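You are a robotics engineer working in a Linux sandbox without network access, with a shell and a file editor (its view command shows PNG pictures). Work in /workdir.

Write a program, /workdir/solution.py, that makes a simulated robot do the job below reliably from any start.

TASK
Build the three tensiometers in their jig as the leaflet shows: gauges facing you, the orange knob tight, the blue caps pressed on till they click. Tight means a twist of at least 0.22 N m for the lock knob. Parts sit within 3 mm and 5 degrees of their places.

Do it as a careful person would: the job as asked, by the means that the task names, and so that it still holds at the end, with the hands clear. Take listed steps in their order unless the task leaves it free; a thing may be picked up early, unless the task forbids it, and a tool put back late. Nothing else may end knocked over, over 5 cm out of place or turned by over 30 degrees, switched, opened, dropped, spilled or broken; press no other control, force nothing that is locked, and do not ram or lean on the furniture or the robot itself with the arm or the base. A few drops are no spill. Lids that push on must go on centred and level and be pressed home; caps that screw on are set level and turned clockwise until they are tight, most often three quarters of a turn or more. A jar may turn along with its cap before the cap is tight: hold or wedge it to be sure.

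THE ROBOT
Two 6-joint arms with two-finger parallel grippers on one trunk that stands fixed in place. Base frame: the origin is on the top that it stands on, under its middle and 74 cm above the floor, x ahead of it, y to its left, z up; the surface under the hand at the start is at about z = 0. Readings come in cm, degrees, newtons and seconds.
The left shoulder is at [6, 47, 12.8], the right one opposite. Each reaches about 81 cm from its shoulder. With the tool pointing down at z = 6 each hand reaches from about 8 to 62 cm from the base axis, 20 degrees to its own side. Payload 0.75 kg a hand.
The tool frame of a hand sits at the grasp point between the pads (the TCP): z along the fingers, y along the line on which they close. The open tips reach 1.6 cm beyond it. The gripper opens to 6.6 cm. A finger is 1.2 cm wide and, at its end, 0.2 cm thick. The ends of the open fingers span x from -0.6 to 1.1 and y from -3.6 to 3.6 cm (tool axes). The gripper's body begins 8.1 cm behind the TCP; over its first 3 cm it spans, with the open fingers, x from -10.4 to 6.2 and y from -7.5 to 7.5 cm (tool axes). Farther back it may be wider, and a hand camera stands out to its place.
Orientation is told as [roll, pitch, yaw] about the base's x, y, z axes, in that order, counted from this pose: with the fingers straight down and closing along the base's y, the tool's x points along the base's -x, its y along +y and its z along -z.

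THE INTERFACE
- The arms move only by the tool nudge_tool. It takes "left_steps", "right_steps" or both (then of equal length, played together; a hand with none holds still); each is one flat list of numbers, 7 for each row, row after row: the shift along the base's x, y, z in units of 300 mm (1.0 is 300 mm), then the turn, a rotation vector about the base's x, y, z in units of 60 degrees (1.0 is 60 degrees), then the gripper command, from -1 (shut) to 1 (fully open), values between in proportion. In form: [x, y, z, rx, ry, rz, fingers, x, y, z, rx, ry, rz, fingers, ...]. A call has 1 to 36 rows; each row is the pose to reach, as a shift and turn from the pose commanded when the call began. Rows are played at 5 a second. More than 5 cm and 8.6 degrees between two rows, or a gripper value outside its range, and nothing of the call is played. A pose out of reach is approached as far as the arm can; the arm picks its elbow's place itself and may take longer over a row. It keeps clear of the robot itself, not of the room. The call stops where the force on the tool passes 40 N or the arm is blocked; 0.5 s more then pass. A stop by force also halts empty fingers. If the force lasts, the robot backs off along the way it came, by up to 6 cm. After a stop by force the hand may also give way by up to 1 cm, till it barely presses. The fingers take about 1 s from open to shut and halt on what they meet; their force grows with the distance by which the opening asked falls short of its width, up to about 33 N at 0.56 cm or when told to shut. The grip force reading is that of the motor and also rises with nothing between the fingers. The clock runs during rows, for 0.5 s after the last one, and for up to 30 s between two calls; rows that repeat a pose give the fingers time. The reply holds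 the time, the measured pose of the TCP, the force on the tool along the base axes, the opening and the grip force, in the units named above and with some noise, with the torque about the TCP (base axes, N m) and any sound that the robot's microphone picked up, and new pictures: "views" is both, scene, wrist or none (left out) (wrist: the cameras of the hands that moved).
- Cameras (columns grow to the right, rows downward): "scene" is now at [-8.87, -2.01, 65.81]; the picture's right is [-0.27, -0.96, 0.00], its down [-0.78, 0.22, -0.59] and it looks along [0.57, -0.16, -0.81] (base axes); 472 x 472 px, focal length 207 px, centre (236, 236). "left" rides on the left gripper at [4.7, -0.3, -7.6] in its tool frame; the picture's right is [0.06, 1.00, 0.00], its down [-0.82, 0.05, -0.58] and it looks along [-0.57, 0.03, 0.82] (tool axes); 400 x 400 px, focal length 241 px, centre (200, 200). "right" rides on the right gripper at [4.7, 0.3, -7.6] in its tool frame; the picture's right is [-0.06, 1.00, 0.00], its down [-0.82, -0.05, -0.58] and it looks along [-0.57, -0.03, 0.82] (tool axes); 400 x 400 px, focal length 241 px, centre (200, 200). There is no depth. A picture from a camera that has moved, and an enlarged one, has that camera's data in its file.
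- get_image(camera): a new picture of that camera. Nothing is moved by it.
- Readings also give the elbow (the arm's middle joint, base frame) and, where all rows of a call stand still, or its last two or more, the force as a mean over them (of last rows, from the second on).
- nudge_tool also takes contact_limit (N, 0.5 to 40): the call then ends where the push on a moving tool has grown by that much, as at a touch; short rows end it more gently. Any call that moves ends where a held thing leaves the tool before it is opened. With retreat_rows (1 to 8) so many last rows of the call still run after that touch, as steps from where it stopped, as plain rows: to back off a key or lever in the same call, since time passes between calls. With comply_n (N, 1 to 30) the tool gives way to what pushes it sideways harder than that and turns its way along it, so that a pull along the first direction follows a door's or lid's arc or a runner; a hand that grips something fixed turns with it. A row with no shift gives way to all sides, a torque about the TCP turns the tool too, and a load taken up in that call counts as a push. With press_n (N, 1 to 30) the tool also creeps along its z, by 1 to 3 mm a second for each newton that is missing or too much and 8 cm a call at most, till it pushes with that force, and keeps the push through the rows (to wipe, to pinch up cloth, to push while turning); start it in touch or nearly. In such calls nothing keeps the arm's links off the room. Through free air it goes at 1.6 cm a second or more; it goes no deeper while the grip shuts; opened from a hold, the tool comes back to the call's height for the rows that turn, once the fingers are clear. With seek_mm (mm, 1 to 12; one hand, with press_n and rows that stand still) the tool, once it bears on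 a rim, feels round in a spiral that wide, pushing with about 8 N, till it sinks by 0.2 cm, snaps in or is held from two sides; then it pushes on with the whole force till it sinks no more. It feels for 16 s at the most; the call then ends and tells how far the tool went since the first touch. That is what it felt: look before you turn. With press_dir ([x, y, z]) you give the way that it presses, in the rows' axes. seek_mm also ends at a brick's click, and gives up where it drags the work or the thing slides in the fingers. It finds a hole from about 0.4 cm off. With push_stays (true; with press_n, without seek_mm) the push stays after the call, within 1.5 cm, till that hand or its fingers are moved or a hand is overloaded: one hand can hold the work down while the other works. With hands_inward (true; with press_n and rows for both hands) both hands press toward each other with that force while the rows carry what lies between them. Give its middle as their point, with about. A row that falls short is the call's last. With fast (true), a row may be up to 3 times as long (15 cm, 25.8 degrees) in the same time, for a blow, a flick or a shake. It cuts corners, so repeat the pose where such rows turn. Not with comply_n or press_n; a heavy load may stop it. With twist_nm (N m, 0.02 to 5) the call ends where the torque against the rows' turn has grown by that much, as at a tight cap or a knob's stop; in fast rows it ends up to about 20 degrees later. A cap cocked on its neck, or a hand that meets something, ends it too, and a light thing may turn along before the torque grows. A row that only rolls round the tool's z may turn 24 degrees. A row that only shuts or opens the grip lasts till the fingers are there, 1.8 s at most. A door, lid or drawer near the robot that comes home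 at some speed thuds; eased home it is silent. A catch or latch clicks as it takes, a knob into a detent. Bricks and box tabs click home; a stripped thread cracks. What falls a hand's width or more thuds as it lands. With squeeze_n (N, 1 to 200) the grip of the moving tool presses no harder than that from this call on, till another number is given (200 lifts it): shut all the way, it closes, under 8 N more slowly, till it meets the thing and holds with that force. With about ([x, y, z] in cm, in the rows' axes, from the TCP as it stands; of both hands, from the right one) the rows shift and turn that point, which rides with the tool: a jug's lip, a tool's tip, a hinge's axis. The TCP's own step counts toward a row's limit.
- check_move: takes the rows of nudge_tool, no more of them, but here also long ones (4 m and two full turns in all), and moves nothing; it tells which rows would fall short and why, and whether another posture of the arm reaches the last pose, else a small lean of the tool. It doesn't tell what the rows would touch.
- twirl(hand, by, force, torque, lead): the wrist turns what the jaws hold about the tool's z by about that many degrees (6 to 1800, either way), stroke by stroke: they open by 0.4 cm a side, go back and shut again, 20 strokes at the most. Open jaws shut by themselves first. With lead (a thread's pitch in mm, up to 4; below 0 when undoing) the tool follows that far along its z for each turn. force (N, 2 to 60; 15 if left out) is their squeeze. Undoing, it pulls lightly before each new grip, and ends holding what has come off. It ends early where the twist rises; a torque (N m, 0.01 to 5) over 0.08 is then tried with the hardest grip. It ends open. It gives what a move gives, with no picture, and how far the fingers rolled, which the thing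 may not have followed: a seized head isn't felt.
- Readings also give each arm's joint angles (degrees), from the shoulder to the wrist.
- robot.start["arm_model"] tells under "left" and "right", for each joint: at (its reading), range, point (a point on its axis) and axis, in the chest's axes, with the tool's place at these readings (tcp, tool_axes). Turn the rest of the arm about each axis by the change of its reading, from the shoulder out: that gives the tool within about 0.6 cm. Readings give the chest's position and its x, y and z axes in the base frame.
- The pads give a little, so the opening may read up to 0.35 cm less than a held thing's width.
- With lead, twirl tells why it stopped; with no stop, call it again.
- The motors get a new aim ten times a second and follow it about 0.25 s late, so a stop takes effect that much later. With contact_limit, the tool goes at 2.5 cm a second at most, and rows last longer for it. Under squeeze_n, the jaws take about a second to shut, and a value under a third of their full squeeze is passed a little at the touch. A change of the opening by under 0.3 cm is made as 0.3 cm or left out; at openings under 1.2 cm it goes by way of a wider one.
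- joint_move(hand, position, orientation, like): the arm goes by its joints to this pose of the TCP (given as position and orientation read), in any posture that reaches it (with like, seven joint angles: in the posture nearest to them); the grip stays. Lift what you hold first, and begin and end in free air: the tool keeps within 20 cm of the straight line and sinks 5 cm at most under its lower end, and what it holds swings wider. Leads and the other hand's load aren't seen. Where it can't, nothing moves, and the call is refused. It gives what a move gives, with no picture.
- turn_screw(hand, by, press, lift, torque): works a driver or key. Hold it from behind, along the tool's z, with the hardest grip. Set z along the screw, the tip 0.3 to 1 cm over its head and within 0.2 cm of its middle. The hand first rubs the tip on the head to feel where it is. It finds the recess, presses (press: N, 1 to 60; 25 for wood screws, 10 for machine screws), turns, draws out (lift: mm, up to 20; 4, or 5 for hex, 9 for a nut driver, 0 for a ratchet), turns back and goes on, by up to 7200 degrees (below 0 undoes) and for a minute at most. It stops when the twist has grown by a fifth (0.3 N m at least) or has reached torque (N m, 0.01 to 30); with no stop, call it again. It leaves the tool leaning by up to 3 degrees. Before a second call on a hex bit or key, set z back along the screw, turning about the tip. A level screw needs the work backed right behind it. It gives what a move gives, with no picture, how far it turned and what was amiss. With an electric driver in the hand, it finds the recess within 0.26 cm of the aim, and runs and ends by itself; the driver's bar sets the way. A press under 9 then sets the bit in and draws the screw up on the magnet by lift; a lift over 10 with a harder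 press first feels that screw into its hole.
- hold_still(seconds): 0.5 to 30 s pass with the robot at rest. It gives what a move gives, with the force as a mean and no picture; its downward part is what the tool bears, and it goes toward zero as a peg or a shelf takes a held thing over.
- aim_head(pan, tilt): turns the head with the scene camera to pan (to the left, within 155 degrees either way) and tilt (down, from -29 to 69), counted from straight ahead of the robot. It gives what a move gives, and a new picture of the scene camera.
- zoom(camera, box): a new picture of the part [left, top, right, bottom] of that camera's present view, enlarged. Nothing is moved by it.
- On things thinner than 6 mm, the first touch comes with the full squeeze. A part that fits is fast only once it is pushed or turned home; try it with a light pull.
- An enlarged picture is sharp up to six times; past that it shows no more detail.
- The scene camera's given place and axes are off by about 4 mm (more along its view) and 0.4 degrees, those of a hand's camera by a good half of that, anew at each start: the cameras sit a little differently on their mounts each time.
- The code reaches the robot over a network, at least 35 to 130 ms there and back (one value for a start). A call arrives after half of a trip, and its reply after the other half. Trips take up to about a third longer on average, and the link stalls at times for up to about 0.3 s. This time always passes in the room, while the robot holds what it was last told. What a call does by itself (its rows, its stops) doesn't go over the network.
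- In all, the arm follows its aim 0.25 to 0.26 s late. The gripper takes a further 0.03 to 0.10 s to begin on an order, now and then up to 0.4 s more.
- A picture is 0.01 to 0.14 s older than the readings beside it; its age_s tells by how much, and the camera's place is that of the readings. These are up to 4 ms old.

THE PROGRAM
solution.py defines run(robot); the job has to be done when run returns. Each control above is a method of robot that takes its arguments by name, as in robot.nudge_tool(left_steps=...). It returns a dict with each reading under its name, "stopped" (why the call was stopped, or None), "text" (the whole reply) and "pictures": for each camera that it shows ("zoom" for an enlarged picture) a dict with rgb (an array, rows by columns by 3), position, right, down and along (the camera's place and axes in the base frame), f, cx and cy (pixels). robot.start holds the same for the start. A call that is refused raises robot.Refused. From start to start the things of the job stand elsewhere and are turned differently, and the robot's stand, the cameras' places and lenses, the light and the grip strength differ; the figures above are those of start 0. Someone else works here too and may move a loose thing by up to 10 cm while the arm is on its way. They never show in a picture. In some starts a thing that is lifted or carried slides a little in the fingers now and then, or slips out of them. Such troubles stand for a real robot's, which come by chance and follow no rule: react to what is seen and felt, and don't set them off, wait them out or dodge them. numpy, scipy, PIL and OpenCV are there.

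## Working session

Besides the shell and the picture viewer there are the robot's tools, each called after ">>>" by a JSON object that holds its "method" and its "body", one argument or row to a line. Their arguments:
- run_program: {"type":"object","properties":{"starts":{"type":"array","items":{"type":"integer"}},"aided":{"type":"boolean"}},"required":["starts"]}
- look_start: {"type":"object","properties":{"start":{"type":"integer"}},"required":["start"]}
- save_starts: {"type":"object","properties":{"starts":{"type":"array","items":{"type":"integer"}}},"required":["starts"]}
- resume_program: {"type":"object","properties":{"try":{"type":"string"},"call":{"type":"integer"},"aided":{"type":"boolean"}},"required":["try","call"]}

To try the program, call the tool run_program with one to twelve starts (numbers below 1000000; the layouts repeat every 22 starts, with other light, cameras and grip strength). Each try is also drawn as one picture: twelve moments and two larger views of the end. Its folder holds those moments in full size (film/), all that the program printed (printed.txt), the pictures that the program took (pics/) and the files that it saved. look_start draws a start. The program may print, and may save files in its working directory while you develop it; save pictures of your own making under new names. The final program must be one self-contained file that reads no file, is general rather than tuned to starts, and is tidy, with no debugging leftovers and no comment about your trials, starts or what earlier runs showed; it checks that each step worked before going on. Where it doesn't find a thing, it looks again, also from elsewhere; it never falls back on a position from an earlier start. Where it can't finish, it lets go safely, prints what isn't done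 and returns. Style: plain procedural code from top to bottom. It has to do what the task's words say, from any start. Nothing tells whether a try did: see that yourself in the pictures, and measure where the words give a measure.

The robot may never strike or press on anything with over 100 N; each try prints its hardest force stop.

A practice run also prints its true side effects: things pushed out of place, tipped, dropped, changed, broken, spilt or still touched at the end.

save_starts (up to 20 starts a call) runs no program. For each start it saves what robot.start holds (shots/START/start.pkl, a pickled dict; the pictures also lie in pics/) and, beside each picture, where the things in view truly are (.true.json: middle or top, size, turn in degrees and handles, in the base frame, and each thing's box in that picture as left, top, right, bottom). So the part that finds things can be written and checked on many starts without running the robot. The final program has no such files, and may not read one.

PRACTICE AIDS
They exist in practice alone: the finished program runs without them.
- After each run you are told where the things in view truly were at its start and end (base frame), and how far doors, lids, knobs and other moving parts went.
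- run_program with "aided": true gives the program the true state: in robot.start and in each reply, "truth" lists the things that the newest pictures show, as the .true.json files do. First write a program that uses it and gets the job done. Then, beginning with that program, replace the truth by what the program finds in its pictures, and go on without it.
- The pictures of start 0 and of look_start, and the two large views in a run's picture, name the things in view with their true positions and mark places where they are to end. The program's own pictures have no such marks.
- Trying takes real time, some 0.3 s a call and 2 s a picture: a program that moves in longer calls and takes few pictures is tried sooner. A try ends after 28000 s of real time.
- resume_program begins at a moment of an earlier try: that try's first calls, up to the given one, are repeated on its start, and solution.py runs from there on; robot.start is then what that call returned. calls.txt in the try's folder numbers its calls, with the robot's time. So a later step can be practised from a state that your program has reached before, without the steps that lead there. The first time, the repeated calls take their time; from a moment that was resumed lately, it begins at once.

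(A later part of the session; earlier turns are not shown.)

View /workdir/tmp/v050c.png

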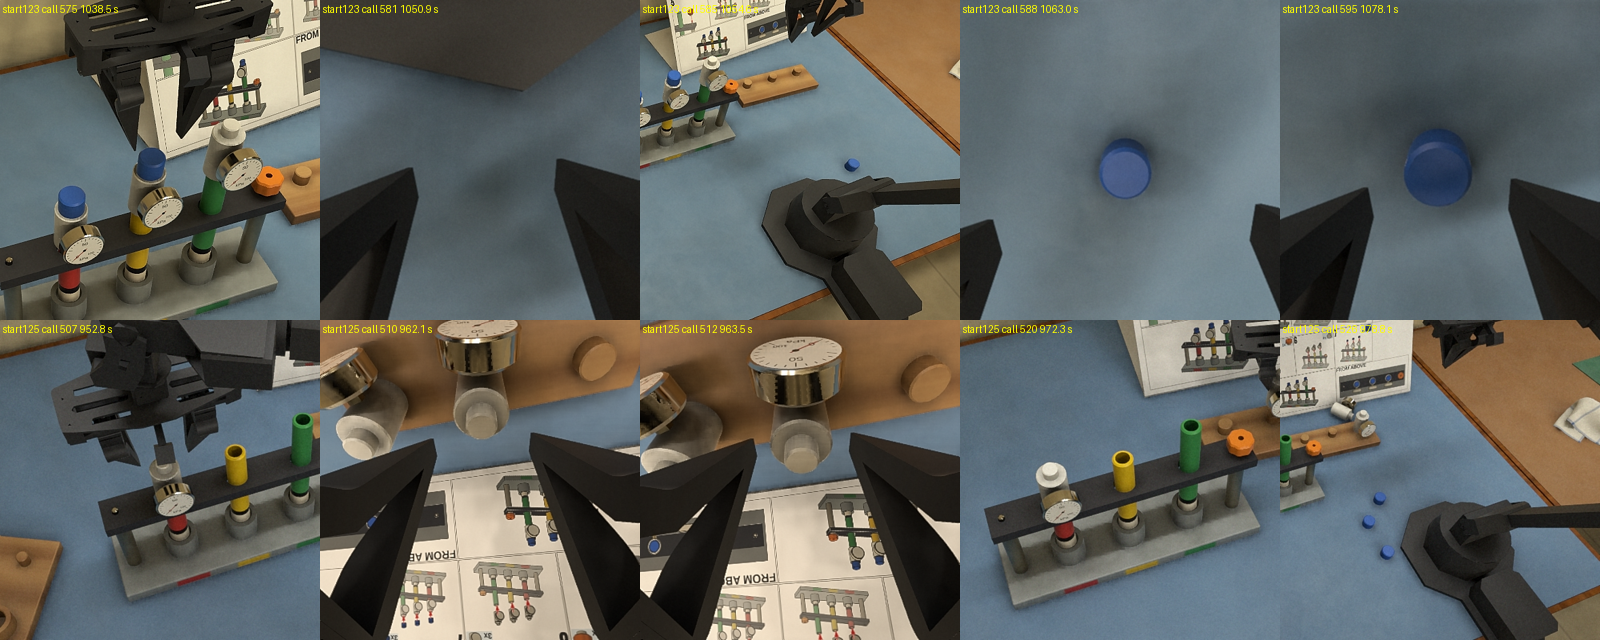

